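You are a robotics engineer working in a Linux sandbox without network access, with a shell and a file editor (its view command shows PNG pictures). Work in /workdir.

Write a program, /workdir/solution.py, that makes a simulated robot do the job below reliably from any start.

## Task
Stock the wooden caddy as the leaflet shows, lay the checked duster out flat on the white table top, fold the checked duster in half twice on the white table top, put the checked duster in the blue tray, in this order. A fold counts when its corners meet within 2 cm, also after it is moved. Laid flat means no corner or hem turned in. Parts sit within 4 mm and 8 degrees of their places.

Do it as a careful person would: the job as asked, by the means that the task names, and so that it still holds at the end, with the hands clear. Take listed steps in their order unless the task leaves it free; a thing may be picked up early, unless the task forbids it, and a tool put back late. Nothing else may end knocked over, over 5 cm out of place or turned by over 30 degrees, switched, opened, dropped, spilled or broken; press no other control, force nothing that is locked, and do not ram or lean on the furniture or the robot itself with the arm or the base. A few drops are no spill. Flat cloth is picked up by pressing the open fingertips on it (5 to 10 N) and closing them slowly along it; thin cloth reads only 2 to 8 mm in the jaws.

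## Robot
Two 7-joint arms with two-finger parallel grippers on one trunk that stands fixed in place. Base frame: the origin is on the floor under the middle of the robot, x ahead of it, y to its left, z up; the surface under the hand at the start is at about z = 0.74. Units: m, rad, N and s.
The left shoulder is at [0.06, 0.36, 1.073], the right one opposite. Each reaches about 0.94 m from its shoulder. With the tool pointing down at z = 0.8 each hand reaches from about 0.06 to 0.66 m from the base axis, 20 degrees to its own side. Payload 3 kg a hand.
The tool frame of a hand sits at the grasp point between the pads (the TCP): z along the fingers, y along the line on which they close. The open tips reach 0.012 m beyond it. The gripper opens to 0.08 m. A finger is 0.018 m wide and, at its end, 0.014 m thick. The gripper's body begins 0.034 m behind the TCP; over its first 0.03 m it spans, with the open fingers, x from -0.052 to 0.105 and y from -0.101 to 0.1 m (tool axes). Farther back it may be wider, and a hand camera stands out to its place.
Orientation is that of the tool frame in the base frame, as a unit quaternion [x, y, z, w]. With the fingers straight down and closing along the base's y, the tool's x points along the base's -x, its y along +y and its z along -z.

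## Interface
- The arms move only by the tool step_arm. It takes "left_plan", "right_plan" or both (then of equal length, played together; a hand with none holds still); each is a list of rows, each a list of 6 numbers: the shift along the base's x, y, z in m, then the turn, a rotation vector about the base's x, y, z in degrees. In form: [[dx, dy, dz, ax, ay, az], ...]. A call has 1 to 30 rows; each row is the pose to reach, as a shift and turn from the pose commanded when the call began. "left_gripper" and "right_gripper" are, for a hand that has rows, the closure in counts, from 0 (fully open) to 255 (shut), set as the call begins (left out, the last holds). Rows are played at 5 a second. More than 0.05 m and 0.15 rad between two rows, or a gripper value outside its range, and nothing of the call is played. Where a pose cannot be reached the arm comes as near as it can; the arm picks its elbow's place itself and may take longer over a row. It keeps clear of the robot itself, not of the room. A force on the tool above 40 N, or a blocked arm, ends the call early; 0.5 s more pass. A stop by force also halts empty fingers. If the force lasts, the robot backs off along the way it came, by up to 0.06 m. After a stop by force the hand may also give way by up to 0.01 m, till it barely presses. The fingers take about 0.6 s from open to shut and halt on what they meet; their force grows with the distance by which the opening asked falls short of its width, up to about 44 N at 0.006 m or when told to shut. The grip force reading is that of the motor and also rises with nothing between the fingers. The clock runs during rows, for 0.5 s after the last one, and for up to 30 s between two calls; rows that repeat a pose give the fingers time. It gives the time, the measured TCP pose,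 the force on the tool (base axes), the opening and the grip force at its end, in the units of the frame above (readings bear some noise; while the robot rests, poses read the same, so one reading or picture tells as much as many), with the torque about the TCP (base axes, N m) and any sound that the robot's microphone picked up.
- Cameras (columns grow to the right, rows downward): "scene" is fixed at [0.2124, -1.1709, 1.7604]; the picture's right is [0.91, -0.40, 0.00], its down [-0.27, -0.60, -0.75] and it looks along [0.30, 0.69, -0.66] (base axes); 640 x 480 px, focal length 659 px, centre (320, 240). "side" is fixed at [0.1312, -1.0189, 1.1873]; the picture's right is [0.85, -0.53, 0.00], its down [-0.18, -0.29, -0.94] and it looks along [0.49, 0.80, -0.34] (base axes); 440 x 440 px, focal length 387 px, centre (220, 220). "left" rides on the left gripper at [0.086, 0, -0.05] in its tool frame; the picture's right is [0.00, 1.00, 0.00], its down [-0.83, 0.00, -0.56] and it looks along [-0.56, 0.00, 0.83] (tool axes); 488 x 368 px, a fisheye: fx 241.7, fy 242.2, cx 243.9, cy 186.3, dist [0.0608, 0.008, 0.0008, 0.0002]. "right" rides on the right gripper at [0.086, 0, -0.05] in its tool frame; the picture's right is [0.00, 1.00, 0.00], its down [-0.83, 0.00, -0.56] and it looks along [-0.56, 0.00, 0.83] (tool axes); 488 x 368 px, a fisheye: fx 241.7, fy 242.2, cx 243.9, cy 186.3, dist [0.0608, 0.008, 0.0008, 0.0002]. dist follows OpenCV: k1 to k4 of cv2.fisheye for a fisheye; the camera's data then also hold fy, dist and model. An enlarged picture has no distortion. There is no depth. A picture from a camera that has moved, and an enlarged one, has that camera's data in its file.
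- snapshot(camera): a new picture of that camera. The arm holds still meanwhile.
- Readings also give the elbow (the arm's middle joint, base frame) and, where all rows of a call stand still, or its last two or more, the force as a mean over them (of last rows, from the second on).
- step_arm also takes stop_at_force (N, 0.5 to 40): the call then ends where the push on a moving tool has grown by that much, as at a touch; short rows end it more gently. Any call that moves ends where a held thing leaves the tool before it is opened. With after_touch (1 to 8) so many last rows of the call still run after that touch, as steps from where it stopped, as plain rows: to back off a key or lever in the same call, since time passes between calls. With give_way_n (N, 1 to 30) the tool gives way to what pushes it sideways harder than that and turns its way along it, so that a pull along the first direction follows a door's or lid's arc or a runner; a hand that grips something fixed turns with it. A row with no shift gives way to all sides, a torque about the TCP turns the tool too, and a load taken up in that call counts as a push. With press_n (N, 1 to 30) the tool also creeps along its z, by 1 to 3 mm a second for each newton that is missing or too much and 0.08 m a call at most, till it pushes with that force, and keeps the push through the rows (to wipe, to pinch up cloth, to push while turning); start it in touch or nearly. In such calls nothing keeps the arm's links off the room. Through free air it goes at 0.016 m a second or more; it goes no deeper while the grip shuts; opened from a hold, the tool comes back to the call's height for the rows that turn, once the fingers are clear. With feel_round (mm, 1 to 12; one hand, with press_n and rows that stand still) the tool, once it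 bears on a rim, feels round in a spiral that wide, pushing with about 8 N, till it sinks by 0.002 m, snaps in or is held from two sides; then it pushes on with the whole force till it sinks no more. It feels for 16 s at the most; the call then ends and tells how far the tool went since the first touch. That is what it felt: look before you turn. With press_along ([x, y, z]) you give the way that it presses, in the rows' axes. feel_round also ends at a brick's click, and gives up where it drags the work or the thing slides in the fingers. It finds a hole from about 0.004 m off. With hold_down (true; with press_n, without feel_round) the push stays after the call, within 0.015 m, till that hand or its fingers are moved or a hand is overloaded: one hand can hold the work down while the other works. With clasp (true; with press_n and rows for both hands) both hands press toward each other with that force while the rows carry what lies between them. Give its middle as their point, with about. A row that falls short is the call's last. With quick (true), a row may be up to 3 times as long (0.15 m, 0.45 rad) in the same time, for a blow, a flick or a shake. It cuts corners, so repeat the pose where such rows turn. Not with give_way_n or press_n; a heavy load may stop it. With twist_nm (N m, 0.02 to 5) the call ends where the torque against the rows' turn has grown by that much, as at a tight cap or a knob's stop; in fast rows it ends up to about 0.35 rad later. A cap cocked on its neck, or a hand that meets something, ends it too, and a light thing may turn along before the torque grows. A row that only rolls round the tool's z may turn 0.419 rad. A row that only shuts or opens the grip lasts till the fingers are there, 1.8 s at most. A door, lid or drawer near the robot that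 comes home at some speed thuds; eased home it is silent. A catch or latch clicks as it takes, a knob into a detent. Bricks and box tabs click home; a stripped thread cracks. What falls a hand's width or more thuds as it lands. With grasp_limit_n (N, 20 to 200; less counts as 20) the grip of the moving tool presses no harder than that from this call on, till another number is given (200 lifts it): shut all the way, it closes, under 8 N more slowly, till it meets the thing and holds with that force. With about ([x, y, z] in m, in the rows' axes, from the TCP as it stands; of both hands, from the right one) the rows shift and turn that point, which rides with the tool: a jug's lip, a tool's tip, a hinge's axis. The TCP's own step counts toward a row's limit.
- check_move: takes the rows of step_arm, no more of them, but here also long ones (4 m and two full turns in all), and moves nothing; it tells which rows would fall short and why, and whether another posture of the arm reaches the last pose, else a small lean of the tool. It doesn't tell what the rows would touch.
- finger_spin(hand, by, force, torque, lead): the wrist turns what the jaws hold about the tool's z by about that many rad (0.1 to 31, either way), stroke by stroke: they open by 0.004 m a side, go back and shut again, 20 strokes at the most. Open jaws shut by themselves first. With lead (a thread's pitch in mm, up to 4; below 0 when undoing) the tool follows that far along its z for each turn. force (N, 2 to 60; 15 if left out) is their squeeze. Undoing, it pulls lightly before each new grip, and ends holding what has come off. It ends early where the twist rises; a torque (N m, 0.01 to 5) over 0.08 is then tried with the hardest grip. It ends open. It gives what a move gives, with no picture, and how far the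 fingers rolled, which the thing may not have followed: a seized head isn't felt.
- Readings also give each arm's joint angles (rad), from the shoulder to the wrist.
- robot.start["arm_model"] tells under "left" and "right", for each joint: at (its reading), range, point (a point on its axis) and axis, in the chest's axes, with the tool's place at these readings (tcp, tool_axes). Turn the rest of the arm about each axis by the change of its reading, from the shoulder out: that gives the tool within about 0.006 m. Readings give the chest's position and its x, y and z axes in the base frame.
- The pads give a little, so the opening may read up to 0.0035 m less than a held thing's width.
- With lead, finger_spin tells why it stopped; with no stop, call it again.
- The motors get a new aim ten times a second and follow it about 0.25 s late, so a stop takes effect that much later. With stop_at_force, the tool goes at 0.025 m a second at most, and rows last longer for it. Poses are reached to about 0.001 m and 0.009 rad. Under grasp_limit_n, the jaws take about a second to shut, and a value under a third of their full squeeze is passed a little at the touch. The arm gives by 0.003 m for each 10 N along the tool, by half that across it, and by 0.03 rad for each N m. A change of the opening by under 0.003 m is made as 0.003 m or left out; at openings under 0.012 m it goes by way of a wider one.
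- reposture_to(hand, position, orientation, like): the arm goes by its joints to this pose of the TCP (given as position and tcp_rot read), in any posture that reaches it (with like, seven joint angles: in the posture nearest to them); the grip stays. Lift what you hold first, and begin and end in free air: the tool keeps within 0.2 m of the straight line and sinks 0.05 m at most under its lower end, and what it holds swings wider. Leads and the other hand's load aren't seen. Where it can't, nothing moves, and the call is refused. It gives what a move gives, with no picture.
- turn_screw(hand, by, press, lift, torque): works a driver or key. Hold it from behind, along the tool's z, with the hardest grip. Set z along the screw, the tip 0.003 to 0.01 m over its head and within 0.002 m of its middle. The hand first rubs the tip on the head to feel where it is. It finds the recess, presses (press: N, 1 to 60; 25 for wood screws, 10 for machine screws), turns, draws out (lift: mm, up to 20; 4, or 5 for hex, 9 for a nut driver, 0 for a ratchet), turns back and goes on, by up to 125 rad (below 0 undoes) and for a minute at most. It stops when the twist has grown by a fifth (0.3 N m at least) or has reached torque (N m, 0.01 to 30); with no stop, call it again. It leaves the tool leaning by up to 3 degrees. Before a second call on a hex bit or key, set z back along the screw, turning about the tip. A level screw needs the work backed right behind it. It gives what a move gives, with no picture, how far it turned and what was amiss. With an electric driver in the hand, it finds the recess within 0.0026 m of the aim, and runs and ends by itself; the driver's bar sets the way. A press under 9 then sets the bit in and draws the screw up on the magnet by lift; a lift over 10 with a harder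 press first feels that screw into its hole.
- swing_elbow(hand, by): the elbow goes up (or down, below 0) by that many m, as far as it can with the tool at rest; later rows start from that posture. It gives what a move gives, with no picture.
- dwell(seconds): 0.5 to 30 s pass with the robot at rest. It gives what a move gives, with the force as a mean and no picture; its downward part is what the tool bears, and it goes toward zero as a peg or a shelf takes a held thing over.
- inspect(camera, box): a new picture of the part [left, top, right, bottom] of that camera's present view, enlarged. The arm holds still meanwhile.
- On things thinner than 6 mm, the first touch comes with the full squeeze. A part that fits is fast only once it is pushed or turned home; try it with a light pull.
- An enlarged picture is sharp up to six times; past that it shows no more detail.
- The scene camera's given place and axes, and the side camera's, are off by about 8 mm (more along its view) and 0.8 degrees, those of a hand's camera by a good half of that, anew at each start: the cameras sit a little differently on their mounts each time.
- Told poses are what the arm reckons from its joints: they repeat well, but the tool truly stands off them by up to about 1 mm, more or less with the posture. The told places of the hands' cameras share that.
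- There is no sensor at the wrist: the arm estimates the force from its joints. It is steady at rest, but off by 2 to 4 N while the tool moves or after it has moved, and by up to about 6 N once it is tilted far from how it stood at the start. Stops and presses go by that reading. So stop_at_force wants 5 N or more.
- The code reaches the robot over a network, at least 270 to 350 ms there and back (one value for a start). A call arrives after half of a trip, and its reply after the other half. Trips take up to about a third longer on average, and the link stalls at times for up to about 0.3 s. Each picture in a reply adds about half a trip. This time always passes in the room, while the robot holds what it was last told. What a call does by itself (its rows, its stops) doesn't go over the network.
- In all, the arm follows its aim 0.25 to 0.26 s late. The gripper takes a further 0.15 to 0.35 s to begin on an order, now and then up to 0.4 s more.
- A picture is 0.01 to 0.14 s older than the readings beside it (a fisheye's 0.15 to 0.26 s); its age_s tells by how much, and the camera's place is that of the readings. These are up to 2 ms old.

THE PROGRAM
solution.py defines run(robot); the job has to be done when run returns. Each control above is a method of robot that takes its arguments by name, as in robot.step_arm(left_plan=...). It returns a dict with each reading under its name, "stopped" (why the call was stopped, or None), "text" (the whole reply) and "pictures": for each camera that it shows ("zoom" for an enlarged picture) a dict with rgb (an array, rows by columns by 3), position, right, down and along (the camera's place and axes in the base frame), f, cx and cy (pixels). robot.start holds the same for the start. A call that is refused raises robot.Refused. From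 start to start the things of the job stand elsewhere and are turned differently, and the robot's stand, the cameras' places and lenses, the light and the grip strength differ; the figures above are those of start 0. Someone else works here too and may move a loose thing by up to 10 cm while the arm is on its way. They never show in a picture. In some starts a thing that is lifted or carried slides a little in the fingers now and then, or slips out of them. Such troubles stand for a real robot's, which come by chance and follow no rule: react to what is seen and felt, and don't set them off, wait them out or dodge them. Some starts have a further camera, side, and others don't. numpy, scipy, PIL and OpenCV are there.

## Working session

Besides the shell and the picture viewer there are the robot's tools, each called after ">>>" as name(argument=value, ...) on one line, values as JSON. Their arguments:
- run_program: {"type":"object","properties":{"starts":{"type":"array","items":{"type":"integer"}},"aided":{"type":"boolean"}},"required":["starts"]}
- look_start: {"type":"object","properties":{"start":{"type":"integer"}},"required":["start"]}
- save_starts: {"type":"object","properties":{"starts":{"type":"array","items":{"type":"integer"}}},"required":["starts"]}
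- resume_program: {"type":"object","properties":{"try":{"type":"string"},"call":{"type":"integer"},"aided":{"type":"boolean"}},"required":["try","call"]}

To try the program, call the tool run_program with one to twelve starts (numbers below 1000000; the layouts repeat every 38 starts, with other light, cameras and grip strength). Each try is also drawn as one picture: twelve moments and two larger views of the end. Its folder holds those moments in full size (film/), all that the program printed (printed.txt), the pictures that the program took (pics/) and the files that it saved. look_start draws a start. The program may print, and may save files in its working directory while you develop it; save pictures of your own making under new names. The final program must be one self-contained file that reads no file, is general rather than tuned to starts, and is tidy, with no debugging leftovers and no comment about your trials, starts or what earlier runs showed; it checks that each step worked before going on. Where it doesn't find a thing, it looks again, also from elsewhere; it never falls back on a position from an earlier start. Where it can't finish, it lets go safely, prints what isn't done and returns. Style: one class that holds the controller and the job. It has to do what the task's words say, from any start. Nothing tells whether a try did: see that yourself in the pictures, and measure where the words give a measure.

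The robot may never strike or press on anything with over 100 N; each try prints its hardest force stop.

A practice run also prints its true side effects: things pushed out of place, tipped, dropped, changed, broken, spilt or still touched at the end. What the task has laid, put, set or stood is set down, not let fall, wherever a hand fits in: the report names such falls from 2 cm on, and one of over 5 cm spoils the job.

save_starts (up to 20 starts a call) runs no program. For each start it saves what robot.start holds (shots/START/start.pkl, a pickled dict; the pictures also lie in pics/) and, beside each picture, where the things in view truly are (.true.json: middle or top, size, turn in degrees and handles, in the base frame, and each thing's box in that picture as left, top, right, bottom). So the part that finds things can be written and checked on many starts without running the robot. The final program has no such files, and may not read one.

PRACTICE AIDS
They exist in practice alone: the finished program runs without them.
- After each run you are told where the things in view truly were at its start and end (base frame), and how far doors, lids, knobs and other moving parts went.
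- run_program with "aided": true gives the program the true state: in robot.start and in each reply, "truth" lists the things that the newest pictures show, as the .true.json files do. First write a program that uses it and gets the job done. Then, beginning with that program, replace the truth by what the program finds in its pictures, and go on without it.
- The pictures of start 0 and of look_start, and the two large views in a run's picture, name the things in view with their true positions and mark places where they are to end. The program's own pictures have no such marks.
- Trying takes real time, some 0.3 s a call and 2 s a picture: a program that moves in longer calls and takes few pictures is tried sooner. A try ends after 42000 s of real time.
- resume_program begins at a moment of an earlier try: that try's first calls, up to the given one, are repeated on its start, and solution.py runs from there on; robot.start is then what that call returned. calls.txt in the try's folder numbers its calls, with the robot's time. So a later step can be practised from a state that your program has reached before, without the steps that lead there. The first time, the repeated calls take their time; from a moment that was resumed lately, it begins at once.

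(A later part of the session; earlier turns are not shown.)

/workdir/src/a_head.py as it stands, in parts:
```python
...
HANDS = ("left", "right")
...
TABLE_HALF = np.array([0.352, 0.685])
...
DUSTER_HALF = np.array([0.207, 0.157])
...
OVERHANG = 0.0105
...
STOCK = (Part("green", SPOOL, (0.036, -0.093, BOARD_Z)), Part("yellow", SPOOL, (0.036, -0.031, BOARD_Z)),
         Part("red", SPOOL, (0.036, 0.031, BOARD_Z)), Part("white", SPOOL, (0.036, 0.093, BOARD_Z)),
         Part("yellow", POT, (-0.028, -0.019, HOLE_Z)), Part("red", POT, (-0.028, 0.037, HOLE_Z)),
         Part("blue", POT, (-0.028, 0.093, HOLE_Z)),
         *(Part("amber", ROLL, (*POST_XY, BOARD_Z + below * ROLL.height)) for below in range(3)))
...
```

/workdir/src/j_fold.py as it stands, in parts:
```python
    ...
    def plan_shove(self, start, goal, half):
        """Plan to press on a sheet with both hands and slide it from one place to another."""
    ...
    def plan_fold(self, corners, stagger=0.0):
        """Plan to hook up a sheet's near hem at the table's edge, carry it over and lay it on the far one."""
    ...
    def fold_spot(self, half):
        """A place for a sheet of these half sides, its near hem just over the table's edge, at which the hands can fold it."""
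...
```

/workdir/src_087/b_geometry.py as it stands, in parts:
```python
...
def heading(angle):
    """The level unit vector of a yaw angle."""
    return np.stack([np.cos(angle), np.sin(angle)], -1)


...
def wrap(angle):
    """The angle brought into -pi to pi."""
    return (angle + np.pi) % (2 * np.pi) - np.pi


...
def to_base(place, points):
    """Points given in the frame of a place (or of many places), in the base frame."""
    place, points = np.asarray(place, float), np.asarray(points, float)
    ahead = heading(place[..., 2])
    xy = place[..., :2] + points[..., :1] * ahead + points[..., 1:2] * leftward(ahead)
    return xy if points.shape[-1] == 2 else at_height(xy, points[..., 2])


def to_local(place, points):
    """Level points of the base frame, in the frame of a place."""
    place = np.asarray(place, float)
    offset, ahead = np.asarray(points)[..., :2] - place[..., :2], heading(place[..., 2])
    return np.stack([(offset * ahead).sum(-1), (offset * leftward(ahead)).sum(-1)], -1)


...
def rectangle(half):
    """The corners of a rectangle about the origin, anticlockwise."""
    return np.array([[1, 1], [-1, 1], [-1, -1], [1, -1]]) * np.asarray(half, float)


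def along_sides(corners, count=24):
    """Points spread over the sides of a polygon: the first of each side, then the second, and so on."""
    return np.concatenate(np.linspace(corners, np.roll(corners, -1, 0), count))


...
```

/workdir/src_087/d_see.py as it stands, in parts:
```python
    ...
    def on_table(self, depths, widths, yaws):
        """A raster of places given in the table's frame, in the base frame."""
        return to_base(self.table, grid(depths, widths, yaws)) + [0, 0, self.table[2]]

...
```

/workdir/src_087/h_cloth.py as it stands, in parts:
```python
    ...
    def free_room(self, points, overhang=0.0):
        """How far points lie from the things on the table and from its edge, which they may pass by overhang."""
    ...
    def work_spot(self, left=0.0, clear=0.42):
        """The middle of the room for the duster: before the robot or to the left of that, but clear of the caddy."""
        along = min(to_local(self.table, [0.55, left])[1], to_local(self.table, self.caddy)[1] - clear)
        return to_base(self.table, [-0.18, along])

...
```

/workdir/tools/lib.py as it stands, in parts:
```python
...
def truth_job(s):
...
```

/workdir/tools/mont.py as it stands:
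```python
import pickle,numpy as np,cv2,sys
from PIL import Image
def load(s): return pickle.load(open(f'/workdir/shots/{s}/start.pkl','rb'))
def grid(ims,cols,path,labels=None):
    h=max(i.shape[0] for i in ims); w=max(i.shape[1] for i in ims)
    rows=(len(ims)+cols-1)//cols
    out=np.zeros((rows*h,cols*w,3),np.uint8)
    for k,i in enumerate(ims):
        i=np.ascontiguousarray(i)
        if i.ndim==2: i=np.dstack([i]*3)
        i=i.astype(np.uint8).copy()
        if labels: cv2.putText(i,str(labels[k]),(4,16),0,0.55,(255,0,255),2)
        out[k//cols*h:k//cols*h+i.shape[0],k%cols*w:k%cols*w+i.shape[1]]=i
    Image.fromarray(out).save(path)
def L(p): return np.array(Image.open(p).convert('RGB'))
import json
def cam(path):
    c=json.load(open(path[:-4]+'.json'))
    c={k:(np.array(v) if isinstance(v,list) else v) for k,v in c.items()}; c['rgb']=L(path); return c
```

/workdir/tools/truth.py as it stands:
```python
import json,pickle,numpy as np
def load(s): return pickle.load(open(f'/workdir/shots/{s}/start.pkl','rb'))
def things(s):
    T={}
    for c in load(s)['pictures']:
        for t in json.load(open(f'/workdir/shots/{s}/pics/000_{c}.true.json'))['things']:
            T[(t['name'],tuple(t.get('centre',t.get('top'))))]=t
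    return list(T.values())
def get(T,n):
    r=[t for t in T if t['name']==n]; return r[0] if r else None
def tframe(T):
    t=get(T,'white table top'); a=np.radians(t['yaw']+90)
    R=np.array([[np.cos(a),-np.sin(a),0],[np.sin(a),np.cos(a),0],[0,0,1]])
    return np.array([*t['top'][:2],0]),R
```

```bash
cd /workdir && python3 tools/spikes.py "runs/0[6-9]*"; cat src/g_look.py | head -5; cat src/d_see.py
```

```text
l 1 0.45 17 []
l 1 0.5 23 []
l 1 0.6 164 []
l 2 0.36 2 []
l 2 0.4 101 []
l 2 0.45 191 [(40, '060s2#218', 0.753), (42, '060s2#349', 0.7529)]
l 2 0.5 727 [(40, '074s12#264', 0.7529), (40, '074s12#271', 0.7529)]
l 2 0.6 1753 []
r 1 0.4 6 []
r 1 0.45 54 []
r 1 0.5 135 []
r 1 0.6 279 []
r 2 0 1 []
r 2 0.3 6 [(70, '060s7#536', 0.7547)]
r 2 0.33 39 [(62, '060s7#538', 0.7552), (51, '060s7#799', 0.7557), (67, '074s1#330', 0.7547), (63, '074s1#331', 0.7537), (68, '074s1#371', 0.7545), (60, '074s1#372', 0.7533), (77, '074s12#284', 0.7525)]
r 2 0.36 132 [(56, '060s1#1125', 0.7538), (48, '060s1#1295', 0.7538), (55, '060s7#552', 0.7565), (50, '060s7#584', 0.7541), (68, '060s7#618', 0.7549), (60, '060s7#628', 0.7545), (50, '060s7#728', 0.7546), (59, '060s7#875', 0.7543), (56, '074s7#231', 0.753)]
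r 2 0.4 147 [(64, '091s148#20', 0.7533)]
r 2 0.45 372 [(73, '078s12#236', 0.7542), (40, '080s33#557', 0.7519), (40, '080s33#558', 0.7522), (55, '082s112#187', 0.7523)]
r 2 0.5 725 [(40, '080s27#247', 0.7522), (40, '081s39#240', 0.7535), (40, '082s112#77', 0.7522), (40, '082s112#123', 0.7523), (40, '082s112#154', 0.7523)]
r 2 0.6 1351 [(40, '081s37#322', 0.7523)]

    # ------------------------------------------------------------ seeing the duster

    def duster_outline(self, views):
        """The duster's outline (anticlockwise, a point every 2 mm) in views, and whether the last shows it whole."""
    # ------------------------------------------------------------ seeing

    def view_of(self, picture, camera):
        """A white-balanced picture with its camera's data, the robot's own parts blanked out as NaN."""
        image = picture["rgb"].astype(np.float32)
        if camera not in self.gains:
            pixels = image[::4, ::4].reshape(-1, 3)
            pale = pixels[(pixels.min(1) > 0.72 * pixels.max(1)) & (pixels.max(1) < 250)]
            self.gains[camera] = 170 / np.median(pale[pale[:, 0] >= np.percentile(pale[:, 0], 35)], 0)
        told = rigid(np.transpose([picture[axis] for axis in ("right", "down", "along")]), picture["position"])
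        view = {"camera": camera, "told": told, "frame": told, "tool": self.pose(camera) if camera in HANDS else None,
                "focal": np.array([picture["f"], picture.get("fy", picture["f"])]),
                "centre": np.array([picture["cx"], picture["cy"]]) - 0.5, "dist": picture.get("dist"),
                "image": image * self.gains[camera]}
        view["whole"] = view["image"].copy()
        self.remount(view)
        rows, columns = image.shape[:2]
        lines = sight_lines(view, np.stack(np.meshgrid(np.arange(1.5, columns, 4), np.arange(1.5, rows, 4)), -1))
        hidden = np.zeros(lines.shape[:2], bool)
        for hand in HANDS:
            centres, radii = self.body(hand, self.joints(hand)[None], self.opening(hand))
            offsets, radii = centres[0] - view["frame"][:3, 3], 1.15 * radii + 0.003
            apart = length(offsets) > np.maximum(1.2 * radii, 0.06)
            widths = np.sqrt(1 - (radii[apart] / length(offsets[apart])) ** 2)
            hidden |= (lines @ unit(offsets[apart]).T > widths).any(-1)
        hidden = cv2.resize(hidden.astype(np.uint8), (columns, rows), interpolation=cv2.INTER_NEAREST)
        blank = ndimage.binary_dilation(ndimage.binary_erosion(image.max(-1) == 0, iterations=2), iterations=6)
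        view["image"][(hidden > 0) | blank] = np.nan
        return view

    def remount(self, view):
        """Set a hand camera's view to where that camera is known to sit."""
        if view["tool"] is not None:
            view["frame"] = view["tool"] @ self.mount[view["camera"]] @ np.linalg.inv(view["tool"]) @ view["told"]

    def look(self, camera):
        """A new view from a camera."""
        return self.view_of(self.order("snapshot", camera=camera)["pictures"][camera], camera)

    def enlarge(self, view, point, reach):
        """A new, enlarged view of what lies within reach of a point in a hand camera's last view."""
        half = reach * view["focal"][0] / length(point - view["frame"][:3, 3])
        box = np.clip(project(view, point) + [[-half], [half]], 0, view["image"].shape[1::-1])
        reply = self.order("inspect", camera=view["camera"], box=np.round(box).astype(int).ravel().tolist())
        return self.view_of(reply["pictures"]["zoom"], view["camera"])

    def viewpoints(self, hand, target, height, yaw=None, slant=0.3):
        """Choices of poses whose camera, height above a point, sees it from about slant off the vertical."""
        outward = bearing(target[:2] - self.arms[hand]["points"][0, :2])
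        wanted = self.table[2] if yaw is None else yaw
        choices = []
        for turn, extra, tilt in grid([0, -0.4, 0.4, -0.8, 0.8], [0, 0.15, 0.3, 0.45], [0, 0.25, 0.5]):
            ahead = heading(wanted + turn)
            eye = at_height(target[:2] - height * np.tan(slant + extra) * ahead, TABLE_Z + height)
            pose = camera_pose(eye, wanted + turn, tilt * heading(outward) + (slant + extra - 0.45) * ahead)
            choices.append((abs(turn) + 3 * extra + 3 * tilt + 30 * max(0.25 - pose[0, 3], 0), [pose]))
        return choices

    def look_at(self, target, height, hands=HANDS, margin=0.025, **how):
        """A view of a point of the table from the hand camera that gets there best, or None."""
        plans = [self.plan({hand: self.viewpoints(hand, target, height, **how)}, margin=margin) for hand in hands]
        costs = [plan[hand]["cost"] + length(target[:2] - self.arms[hand]["points"][0, :2]) if plan else np.inf
                 for hand, plan in zip(hands, plans)]
        for k in np.argsort(costs)[:np.isfinite(costs).sum()]:
            with suppress(RuntimeError):
                self.take_up(plans[k])
                return self.look(hands[k])
        return None

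    @staticmethod
    def track_features(views, centre):
        """The pixels (views x features, NaN if lost) of small features of the things about a centre."""
        step, level = 0.001, TABLE_Z + 0.025
        raster = level_grid(centre, 0.26, step, level)
        pictures, valid = [], []
        for view in views:
            grey = np.log(sample(view, raster)[..., 1] + 15)
            seen = np.isfinite(grey)
            grey = np.where(seen, grey, np.nanmean(grey))
            detail = cv2.GaussianBlur(grey, (0, 0), 1.0) - cv2.GaussianBlur(grey, (0, 0), 8.0)
            pictures.append(np.clip(128 + 110 * detail, 0, 255).astype(np.uint8))
            valid.append(ndimage.minimum_filter(seen, 25, mode="constant").astype(np.uint8))
        first = cv2.goodFeaturesToTrack(pictures[0], 250, 0.02, 8, mask=valid[0], blockSize=9)
        if first is None:
            raise RuntimeError("the camera shows nothing to take its bearings by")
        tracks = [first[:, 0]]
        for picture, seen in zip(pictures[1:], valid[1:]):
            there, found, _ = cv2.calcOpticalFlowPyrLK(pictures[0], picture, first, None, winSize=(15, 15), maxLevel=3)
            back, _, _ = cv2.calcOpticalFlowPyrLK(picture, pictures[0], there, None, winSize=(15, 15), maxLevel=3)
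            good = (found[:, 0] > 0) & (length(back - first)[:, 0] < 0.3)
            good &= ndimage.map_coordinates(seen, there[:, 0, ::-1].T, order=0) > 0
            tracks.append(np.where(good[:, None], there[:, 0], np.nan))
        tracks = np.array(tracks)
        tracks = tracks[:, np.isfinite(tracks[..., 0]).sum(0) >= 3]
        return np.array([project(view, at_height(raster[0, 0, :2] + step * track, level))
                         for view, track in zip(views, tracks)])

    def fit_mount(self, hand, views, pixels):
        """Shift and turn a hand's camera till its sight lines to each feature meet. Gives their median miss."""
        seen = np.isfinite(pixels[..., 0])

        def misses(change):
            turn = Rotation.from_rotvec(change[3:]).as_matrix()
            self.mount[hand] = rigid(turn, change[:3] + CAMERA_SEAT - turn @ CAMERA_SEAT)
            for view in views:
                self.remount(view)
            lines = np.array([sight_lines(view, np.nan_to_num(row)) for view, row in zip(views, pixels)])
            eyes = np.array([view["frame"][:3, 3] for view in views])[:, None, :, None]
            across = (np.eye(3) - lines[..., None] * lines[..., None, :]) * seen[..., None, None]
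            points = np.linalg.solve(across.sum(0) + 1e-9 * np.eye(3), (across @ eyes).sum(0))
            return (across @ unit((points - eyes)[..., 0])[..., None])[..., 0][seen]

        best = least_squares(lambda change: np.r_[misses(change).ravel(), 0.2 * change], np.zeros(6),
                             loss="cauchy", f_scale=0.001, x_scale=0.005, diff_step=None, max_nfev=30)
        return np.median(length(misses(best.x)))

    def calibrate(self, hand, centre):
        """Learn how a hand's camera sits on its mount, by turning it over the things about a centre."""
        ahead = unit(centre - self.arms[hand]["points"][0, :2])
        views = []
        for k, (turn, pitch, roll) in enumerate(((0.0, -0.15, 0.0), (0.0, -0.6, 0.0), (-0.6, -0.2, 0.45),
                                                 (-1.5, 0.0, 0.15), (0.0, 0.3, 0.0), (0.6, -0.2, -0.45),
                                                 (1.5, 0.0, -0.15))):
            choices = []
            for share, back in grid([1.0, 0.8, 0.6, 0.4], [0.07, 0.1, 0.14]):
                eye = at_height(centre - back * ahead + 0.03 * min(k, 1) * heading(2.4 * k), TABLE_Z + 0.29)
                choices.append((10 * back - 3 * share, [camera_pose(eye, bearing(ahead) + share * turn,
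                                                                    share * (pitch * ahead + roll * leftward(ahead)))]))
            plan = self.plan({hand: choices}, margin=0.045)
            if plan is not None:
                self.take_up(plan)
                views.append(self.look(hand))
        self.saved[hand] = (views, centre)
        if len(views) < 4 or self.fit_mount(hand, views, self.track_features(views, centre)) > 0.004:
            self.mount[hand] = np.eye(4)
            return False
        return True

    @staticmethod
    def fit_outline(views, feature, corners, places, step, finest=0.005):
        """The place at which a flat shape stands out best from its surroundings in a feature.

        The search begins at places, about step apart. Gives the place and each side's contrast.
        """
        images = [feature(view["image"]) for view in views]
        sides = np.roll(corners, -1, 0) - corners
        edge = corners[:, None] + np.linspace(0.05, 0.95, 12)[:, None] * sides[:, None]
        inward = unit(np.roll(sides, -1, 0))[:, None]

        def contrast(places, blur):
            inner, outer = (to_base(places[:, None, None], edge + way * blur * inward) for way in (1, -1))
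            steps = np.array([sample(view, inner, image) - sample(view, outer, image)
                              for view, image in zip(views, images)])
            return np.nansum(np.clip(steps / 0.4, -1, 1), (0, 3)) / (np.isfinite(steps).sum((0, 3)) + 4)

        return best_place(contrast, places, step, finest, length(corners[:, :2]).max())

    def find_table(self, views, finest):
        """Find the table as the largest light area. Tells whether its edges bear that out."""
        step = 0.01
        raster = level_grid((0.7, 0.0), 1.5, step, TABLE_Z)
        light = [np.clip(4 * (lightness(sample(view, raster)) - 4.4), -2, 1) for view in views]
        votes = np.nan_to_num(np.fmin.reduce(light), nan=0.1).astype(np.float32)
        middle, size = (len(raster) - 1) / 2, tuple(np.round(2 * TABLE_HALF / step).astype(int).tolist())
        guesses = []
        for yaw in np.arange(-0.9, 0.9, 0.03):
            turned = cv2.warpAffine(votes, cv2.getRotationMatrix2D((middle, middle), np.degrees(yaw), 1), votes.shape)
            _, score, _, spot = cv2.minMaxLoc(cv2.blur(turned, size), np.uint8(length(raster - raster.mean((0, 1))) < 0.7))
            guesses.append((score, *to_base((0.7, 0.0, yaw), step * (np.array(spot) - middle)), yaw))
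        places = max(guesses)[1:] + grid(*[np.linspace(-0.06, 0.06, 7)] * 3)
        top = at_height(rectangle(TABLE_HALF), TABLE_Z)
        self.table, contrast = self.fit_outline(views, lightness, top, places, 0.03, finest)
        self.contrast = contrast
        return max(contrast[0], contrast[2]) > 0.15 and contrast[1] + contrast[3] > 0.5

    @staticmethod
    def leaflet_card():
        """The corners of the leaflet's leaning card, in the frame of its foot."""
        return at_height(rectangle((LEAFLET_SETBACK / 2, LEAFLET_HALF_WIDTH)) + [LEAFLET_SETBACK / 2, 0],
                         TABLE_Z + LEAFLET_HEIGHT * np.array([1, 0, 0, 1]))

    def find_leaflet(self, views):
        """Find the leaflet; if it is not made out, all the back of the table is avoided."""
        places = self.on_table(np.arange(0.04, 0.18, 0.015), np.arange(-0.5, 0.5, 0.015), np.arange(-0.3, 0.31, 0.075))
        place, contrast = self.fit_outline(views, lightness, self.leaflet_card(), places, 0.012)
        self.contrast = contrast
        self.leaflet = place if contrast.sum() > 0.5 else None

    def find_tray(self, views):
        """Find the tray by its rim. Tells whether it was seen."""
        rim = at_height(rectangle(TRAY_HALF), TABLE_Z + TRAY_HEIGHT)
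        places = self.on_table(np.arange(-0.27, 0.28, 0.03), np.arange(-0.6, 0.61, 0.03), np.arange(-1.5, 1.6, 0.2))
        place, contrast = self.fit_outline(views, blueness, rim, places, 0.03)
        self.contrast = contrast
        if contrast.sum() > 1:
            self.tray = place
        return contrast.sum() > 1

    def on_table(self, depths, widths, yaws):
        """A raster of places given in the table's frame, in the base frame."""
        return to_base(self.table, grid(depths, widths, yaws)) + [0, 0, self.table[2]]

    def busiest_spot(self, hand, views):
        """The spot in easy reach of a hand about which the views show the most coloured detail."""
        raster = level_grid(self.table, 0.75, 0.005, TABLE_Z + 0.02)
        local = to_local(self.table, raster)
        inside = (np.abs(local) < TABLE_HALF - 0.03).all(-1) & (local[..., 0] < 0.05)
        detail = []
        for view in views:
            picture = sample(view, raster)
            warmth = np.maximum(picture[..., 0] - picture[..., 2], 0)
            detail.append(np.nan_to_num(np.hypot(*np.gradient(warmth)), nan=-1.0))
        busy = ndimage.gaussian_filter(np.clip(np.max(detail, 0), 0, 30) * inside, 14)
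        distance = length(raster[..., :2] - self.arms[hand]["points"][0, :2])
        ease = np.exp(-((distance - 0.52) / 0.2) ** 2) * (local[..., 1] < TABLE_HALF[1] - 0.3) * (local[..., 0] < -0.1)
        return raster[np.unravel_index(np.argmax(busy * ease), busy.shape)][:2]

    def survey(self, offset=0.0):
        """Views from above of the whole front of the table; an offset gives other viewpoints."""
        views = [self.look_at(to_base(self.table, [-0.12 + offset, along - abs(offset)]), 0.36, margin=0.04)
                 for along in (-0.38, -0.05, 0.22, 0.48)]
        return [view for view in views if view is not None]

    def take_stock(self, views):
        """Find the tray, the caddy and the loose parts in views of the whole table."""
        self.find_tray(views)
        self.find_caddy(views, self.on_table(np.arange(-0.28, 0.2, 0.02), np.arange(-0.6, 0.6, 0.02),
                                             np.arange(0, 2 * np.pi, 0.2)))
        if self.tray is None or self.caddy is None:
            raise RuntimeError("the tray or the caddy was not found")
        self.fit_caddy(min(views, key=lambda view: length(view["frame"][:2, 3] - self.caddy[:2])))
        self.find_heap(views)
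        self.find_parts(views)

    def get_bearings(self):
        """Find the furniture, calibrate the hand cameras and find the things of the job."""
        views = [self.view_of(picture, camera) for camera, picture in self.robot.start["pictures"].items()]
        if not self.find_table(views, 0.02):
            raise RuntimeError("the table was not found")
        for hand in HANDS:
            self.park(hand)
        for hand in HANDS:
            self.calibrate(hand, self.busiest_spot(hand, [view for view in views if view["camera"] in HANDS]))
        overview = self.saved["survey"] = self.survey()
        self.find_table(overview, 0.004)
        self.find_leaflet(overview + [self.look("scene")])
        self.take_stock(overview)
```

```bash
cd /workdir && cp -r src src_091 && cat > tools/feas.py <<'E'
from lib import *
import sys
def one(s):
    j=truth_job(s); j.loose=[]; j.seated=list(STOCK); home=j.tray; j.tray=j.on_table([-0.15],[-0.54],[0.0])[0]; out=['%2d'%s]
    E=np.array([*to_base(j.table,[-TABLE_HALF[0],0]),j.table[2]]); loc=lambda p:np.round(to_local(E,p),2)
    out+=['leaf',loc(j.leaflet),'cad',loc(j.caddy),'work',loc(j.work_spot())[1]]
    H2=DUSTER_HALF[::-1]/[1,2]
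    def room(a,b,half):
        turn=wrap(b[2]-a[2]); sh=np.linspace(0,1,12)[:,None]; P=a+sh*[*(b-a)[:2],turn]+[*heading(j.table[2]),0]*np.sqrt(sh-sh**2)*half[1]
        return '%.2f'%j.free_room(to_base(P[:,None],along_sides(rectangle(half))),1).min()
    try:
        t=time.time(); g1=j.fold_spot(DUSTER_HALF); out+=['g1',loc(g1)[1],'%.0fs'%(time.time()-t)]
        st=np.array([*to_base(E,[0.192,loc(j.work_spot())[1]]),E[2]-np.pi/2]); out+=[bool(j.plan_shove(st,g1,DUSTER_HALF)),room(st,g1,DUSTER_HALF),bool(j.plan_shove(g1,g1+[0.003,0,0],DUSTER_HALF))]
        t=time.time(); g2=j.fold_spot(H2); out+=['g2',loc(g2)[1],'%.0fs'%(time.time()-t)]
        st=np.array([*to_base(g1,[0.1035,0]),E[2]-np.pi/2]); out+=[bool(j.plan_shove(st,g2,H2)),room(st,g2,H2),bool(j.plan_shove(g2,g2+[0.003,0,0],H2))]
    except RuntimeError as e: out+=[str(e)]
    print(*out,flush=True)
for s in map(int,sys.argv[1:]): one(s)
E
cd tools; export OMP_NUM_THREADS=1 OPENBLAS_NUM_THREADS=1; (python3 feas.py $(seq 0 18) > /tmp/a.txt 2>&1 & python3 feas.py $(seq 19 37) > /tmp/b.txt 2>&1; wait); cat /tmp/a.txt /tmp/b.txt
```

```text
 0 leaf [0.53 0.42] cad [0.3  0.32] work -0.1 g1 -0.03 3s True -0.00 True g2 -0.0 3s True 0.02 True
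 1 leaf [0.5  0.39] cad [0.31 0.36] work -0.06 g1 0.03 2s True -0.01 True g2 0.09 1s True -0.01 True
 2 leaf [0.48 0.36] cad [0.3  0.41] work -0.06 there is no place at which the hands can fold it
 3 leaf [0.53 0.43] cad [0.35 0.37] work -0.05 g1 0.03 2s False 0.01 True g2 0.09 1s False 0.00 True
 4 leaf [0.45 0.35] cad [0.3  0.36] work -0.06 g1 -0.06 4s True 0.03 True g2 0.06 1s True 0.04 True
 5 leaf [0.47 0.41] cad [0.29 0.39] work -0.03 g1 0.03 0s True 0.01 True g2 0.03 0s True 0.05 True
 6 leaf [0.52 0.45] cad [0.35 0.41] work -0.01 g1 0.06 2s True 0.02 True g2 0.12 1s True 0.02 True
 7 leaf [0.47 0.41] cad [0.29 0.37] work -0.05 g1 0.03 3s True -0.01 True g2 0.06 2s True 0.01 True
 8 leaf [0.5  0.42] cad [0.33 0.42] work 0.0 there is no place at which the hands can fold it
 9 leaf [0.53 0.39] cad [0.3  0.41] work -0.04 g1 -0.03 0s True 0.06 True g2 -0.03 0s True 0.12 True
10 leaf [0.47 0.38] cad [0.31 0.41] work -0.01 there is no place at which the hands can fold it
11 leaf [0.51 0.35] cad [0.3 0.4] work -0.02 there is no place at which the hands can fold it
12 leaf [0.51 0.38] cad [0.35 0.34] work -0.08 g1 -0.0 2s True 0.02 True g2 0.06 1s True 0.01 True
13 leaf [0.46 0.44] cad [0.36 0.39] work -0.05 g1 -0.06 0s True 0.06 True g2 -0.06 0s True 0.13 True
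14 leaf [0.46 0.39] cad [0.35 0.42] work 0.0 g1 0.03 4s True 0.02 True g2 0.12 1s True 0.04 True
15 leaf [0.5  0.33] cad [0.31 0.32] work -0.1 there is no place at which the hands can fold it
16 leaf [0.48 0.42] cad [0.3  0.42] work 0.0 there is no place at which the hands can fold it
17 leaf [0.48 0.43] cad [0.33 0.35] work -0.07 g1 0.03 1s True 0.00 True g2 0.03 1s False 0.00 True
18 leaf [0.5  0.39] cad [0.28 0.28] work -0.14 g1 -0.06 1s True -0.00 True g2 -0.03 0s True 0.01 True
19 leaf [0.49 0.43] cad [0.31 0.27] work -0.15 g1 -0.06 2s True 0.00 True g2 -0.03 1s False 0.00 True
20 leaf [0.49 0.41] cad [0.31 0.36] work -0.06 g1 -0.0 1s True 0.00 True g2 0.03 0s True 0.03 True
21 leaf [0.45 0.38] cad [0.28 0.35] work -0.07 g1 -0.0 1s True 0.01 True g2 0.03 0s True 0.03 True
22 leaf [0.52 0.41] cad [0.36 0.4 ] work -0.02 g1 0.06 1s True 0.02 True g2 0.09 1s True 0.02 True
23 leaf [0.51 0.33] cad [0.35 0.34] work -0.08 g1 -0.0 4s False 0.01 True g2 -0.0 4s True 0.03 True
24 leaf [0.5  0.44] cad [0.36 0.42] work -0.0 g1 0.03 3s True 0.02 True g2 0.06 2s True 0.06 True
25 leaf [0.51 0.4 ] cad [0.29 0.45] work 0.03 g1 0.12 1s True -0.01 True g2 0.12 1s True 0.01 True
26 leaf [0.47 0.42] cad [0.37 0.39] work -0.19 g1 -0.18 0s True -0.02 True g2 -0.18 0s True 0.05 True
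27 leaf [0.5  0.39] cad [0.31 0.41] work -0.22 g1 -0.21 0s False -0.05 True g2 -0.21 0s True 0.02 True
28 leaf [0.49 0.38] cad [0.33 0.34] work -0.08 there is no place at which the hands can fold it
29 leaf [0.53 0.45] cad [0.32 0.3 ] work -0.12 g1 -0.06 4s True 0.02 True g2 -0.03 4s True 0.03 True
30 leaf [0.48 0.47] cad [0.31 0.41] work -0.01 g1 0.06 3s True 0.00 True g2 0.12 2s True 0.01 True
31 leaf [0.47 0.34] cad [0.32 0.35] work -0.07 there is no place at which the hands can fold it
32 leaf [0.47 0.39] cad [0.28 0.45] work 0.01 g1 -0.0 1s True 0.06 True g2 -0.0 1s True 0.06 True
33 leaf [0.46 0.44] cad [0.32 0.29] work -0.13 there is no place at which the hands can fold it
34 leaf [0.51 0.45] cad [0.33 0.39] work -0.09 g1 -0.09 0s True 0.07 True g2 -0.09 0s True 0.14 True
35 leaf [0.52 0.41] cad [0.31 0.3 ] work -0.12 g1 -0.03 0s False -0.00 True g2 -0.03 1s False 0.01 True
36 leaf [0.47 0.43] cad [0.3  0.43] work -0.15 g1 -0.15 0s True 0.01 True g2 -0.15 0s True 0.08 True
37 leaf [0.47 0.38] cad [0.36 0.26] work -0.16 there is no place at which the hands can fold it
```

```bash
cd /workdir && cat > tools/feas2.py <<'E'
from lib import *
import sys
def one(s):
    j=truth_job(s); j.loose=[]; j.seated=list(STOCK); home=j.tray; j.tray=j.on_table([-0.15],[-0.54],[0.0])[0]
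    E=np.array([*to_base(j.table,[-TABLE_HALF[0],0]),j.table[2]]); loc=lambda p:np.round(to_local(E,p),2)
    print(s,'yaw %d'%np.degrees(E[2]),'L',loc(j.arms['left']['points'][0]),'R',loc(j.arms['right']['points'][0]),'cad',loc(j.caddy),'%d'%np.degrees(wrap(j.caddy[2]-E[2])),'home',loc(home))
    plan=j.plan; rows={}
    for al in np.arange(-0.24,0.2,0.03):
        place=j.on_table([DUSTER_HALF[0]-OVERHANG-TABLE_HALF[0]],[al],[0.0])[0]; C=to_base(place,rectangle(DUSTER_HALF))
        j.plan=lambda c,*a,**k:(c,a,k); c,a,k=j.plan_fold(C); j.plan=plan
        rows.setdefault('room',[]).append(j.free_room(along_sides(C),1).min()>0.03)
        for h in HANDS:
            rows.setdefault(h[0]+'h',[]).append(bool(plan({h:[(x,p[:9]) for x,p in c[h]]},*a,**k)))
            rows.setdefault(h[0]+'c',[]).append(bool(plan({h:[(x,p[9:]) for x,p in c[h]]},*a,**k)))
            rows.setdefault(h[0],[]).append(bool(plan({h:c[h]},*a,**k)))
        rows.setdefault('both',[]).append(bool(plan(c,*a,**k)))
    print('  ',*[k+':'+''.join('.#'[int(x)] for x in v) for k,v in rows.items()],flush=True)
for s in map(int,sys.argv[1:]): one(s)
E
cd tools; export OMP_NUM_THREADS=1 OPENBLAS_NUM_THREADS=1; (python3 feas2.py 2 8 10 11 15 3 0 > /tmp/a.txt 2>&1 & python3 feas2.py 16 28 31 33 37 23 35 > /tmp/b.txt 2>&1; wait); cat /tmp/a.txt /tmp/b.txt
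```

```text
2 yaw 12 L [-0.31  0.39] R [-0.46 -0.31] cad [0.3  0.41] 0 home [ 0.24 -0.38]
   room:.###########... lh:############### lc:.#######....... l:.#######....... rh:############### rc:............... r:............... both:...............
8 yaw -3 L [-0.44  0.37] R [-0.4  -0.35] cad [0.33 0.42] 4 home [ 0.31 -0.46]
   room:.###########... lh:############### lc:............... l:............... rh:############### rc:##########..... r:##########..... both:...............
10 yaw -33 L [-0.58  0.38] R [-0.19 -0.23] cad [0.31 0.41] -11 home [ 0.32 -0.43]
   room:.##########.... lh:############### lc:............... l:............... rh:##.......###### rc:############### r:#.............. both:...............
11 yaw -11 L [-0.43  0.4 ] R [-0.3  -0.31] cad [0.3 0.4] 0 home [ 0.22 -0.42]
   room:.##########.... lh:############### lc:............... l:............... rh:############### rc:############### r:############### both:...............
15 yaw -3 L [-0.41  0.36] R [-0.37 -0.36] cad [0.31 0.32] 4 home [ 0.24 -0.32]
   room:.#######....... lh:############### lc:........##..... l:........##..... rh:############### rc:#############.. r:#############.. both:........##.....
3 yaw 4 L [-0.36  0.48] R [-0.41 -0.24] cad [0.35 0.37] 9 home [ 0.21 -0.39]
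   room:.#########..... lh:############### lc:.......####.... l:.......####.... rh:############### rc:#############.. r:#############.. both:.......####....
0 yaw 2 L [-0.29  0.48] R [-0.32 -0.24] cad [0.3  0.32] 2 home [ 0.23 -0.39]
   room:.#######....... lh:############### lc:....######..... l:....######..... rh:############### rc:############### r:############### both:....######.....
16 yaw -14 L [-0.36  0.38] R [-0.19 -0.32] cad [0.3  0.42] -179 home [ 0.25 -0.35]
   room:.###########... lh:############### lc:....######..... l:....######..... rh:......######### rc:############### r:............### both:...............
28 yaw -4 L [-0.42  0.41] R [-0.37 -0.3 ] cad [0.33 0.34] 0 home [ 0.2  -0.32]
   room:.########...... lh:############### lc:............... l:............... rh:############### rc:############### r:############### both:...............
31 yaw -5 L [-0.28  0.44] R [-0.22 -0.28] cad [0.32 0.35] 6 home [ 0.22 -0.37]
   room:.#########..... lh:############### lc:..#####........ l:..#####........ rh:############### rc:############### r:.......######## both:...............
33 yaw 0 L [-0.42  0.43] R [-0.42 -0.29] cad [0.32 0.29] 0 home [ 0.23 -0.29]
   room:.#######....... lh:############### lc:............... l:............... rh:############### rc:##########..... r:##########..... both:...............
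37 yaw 0 L [-0.37  0.49] R [-0.37 -0.23] cad [0.36 0.26] 0 home [ 0.2  -0.42]
   room:.######........ lh:############### lc:............... l:............... rh:############### rc:############### r:############### both:...............
23 yaw -7 L [-0.29  0.44] R [-0.2  -0.28] cad [0.35 0.34] 175 home [ 0.22 -0.44]
   room:.########...... lh:############### lc:..#########.... l:..#########.... rh:.......######## rc:############### r:........###..## both:........###....
35 yaw 12 L [-0.26  0.44] R [-0.41 -0.27] cad [0.31 0.3 ] -175 home [ 0.21 -0.42]
   room:.#######....... lh:############### lc:.########...... l:.########...... rh:############### rc:############... r:############... both:.########......
```

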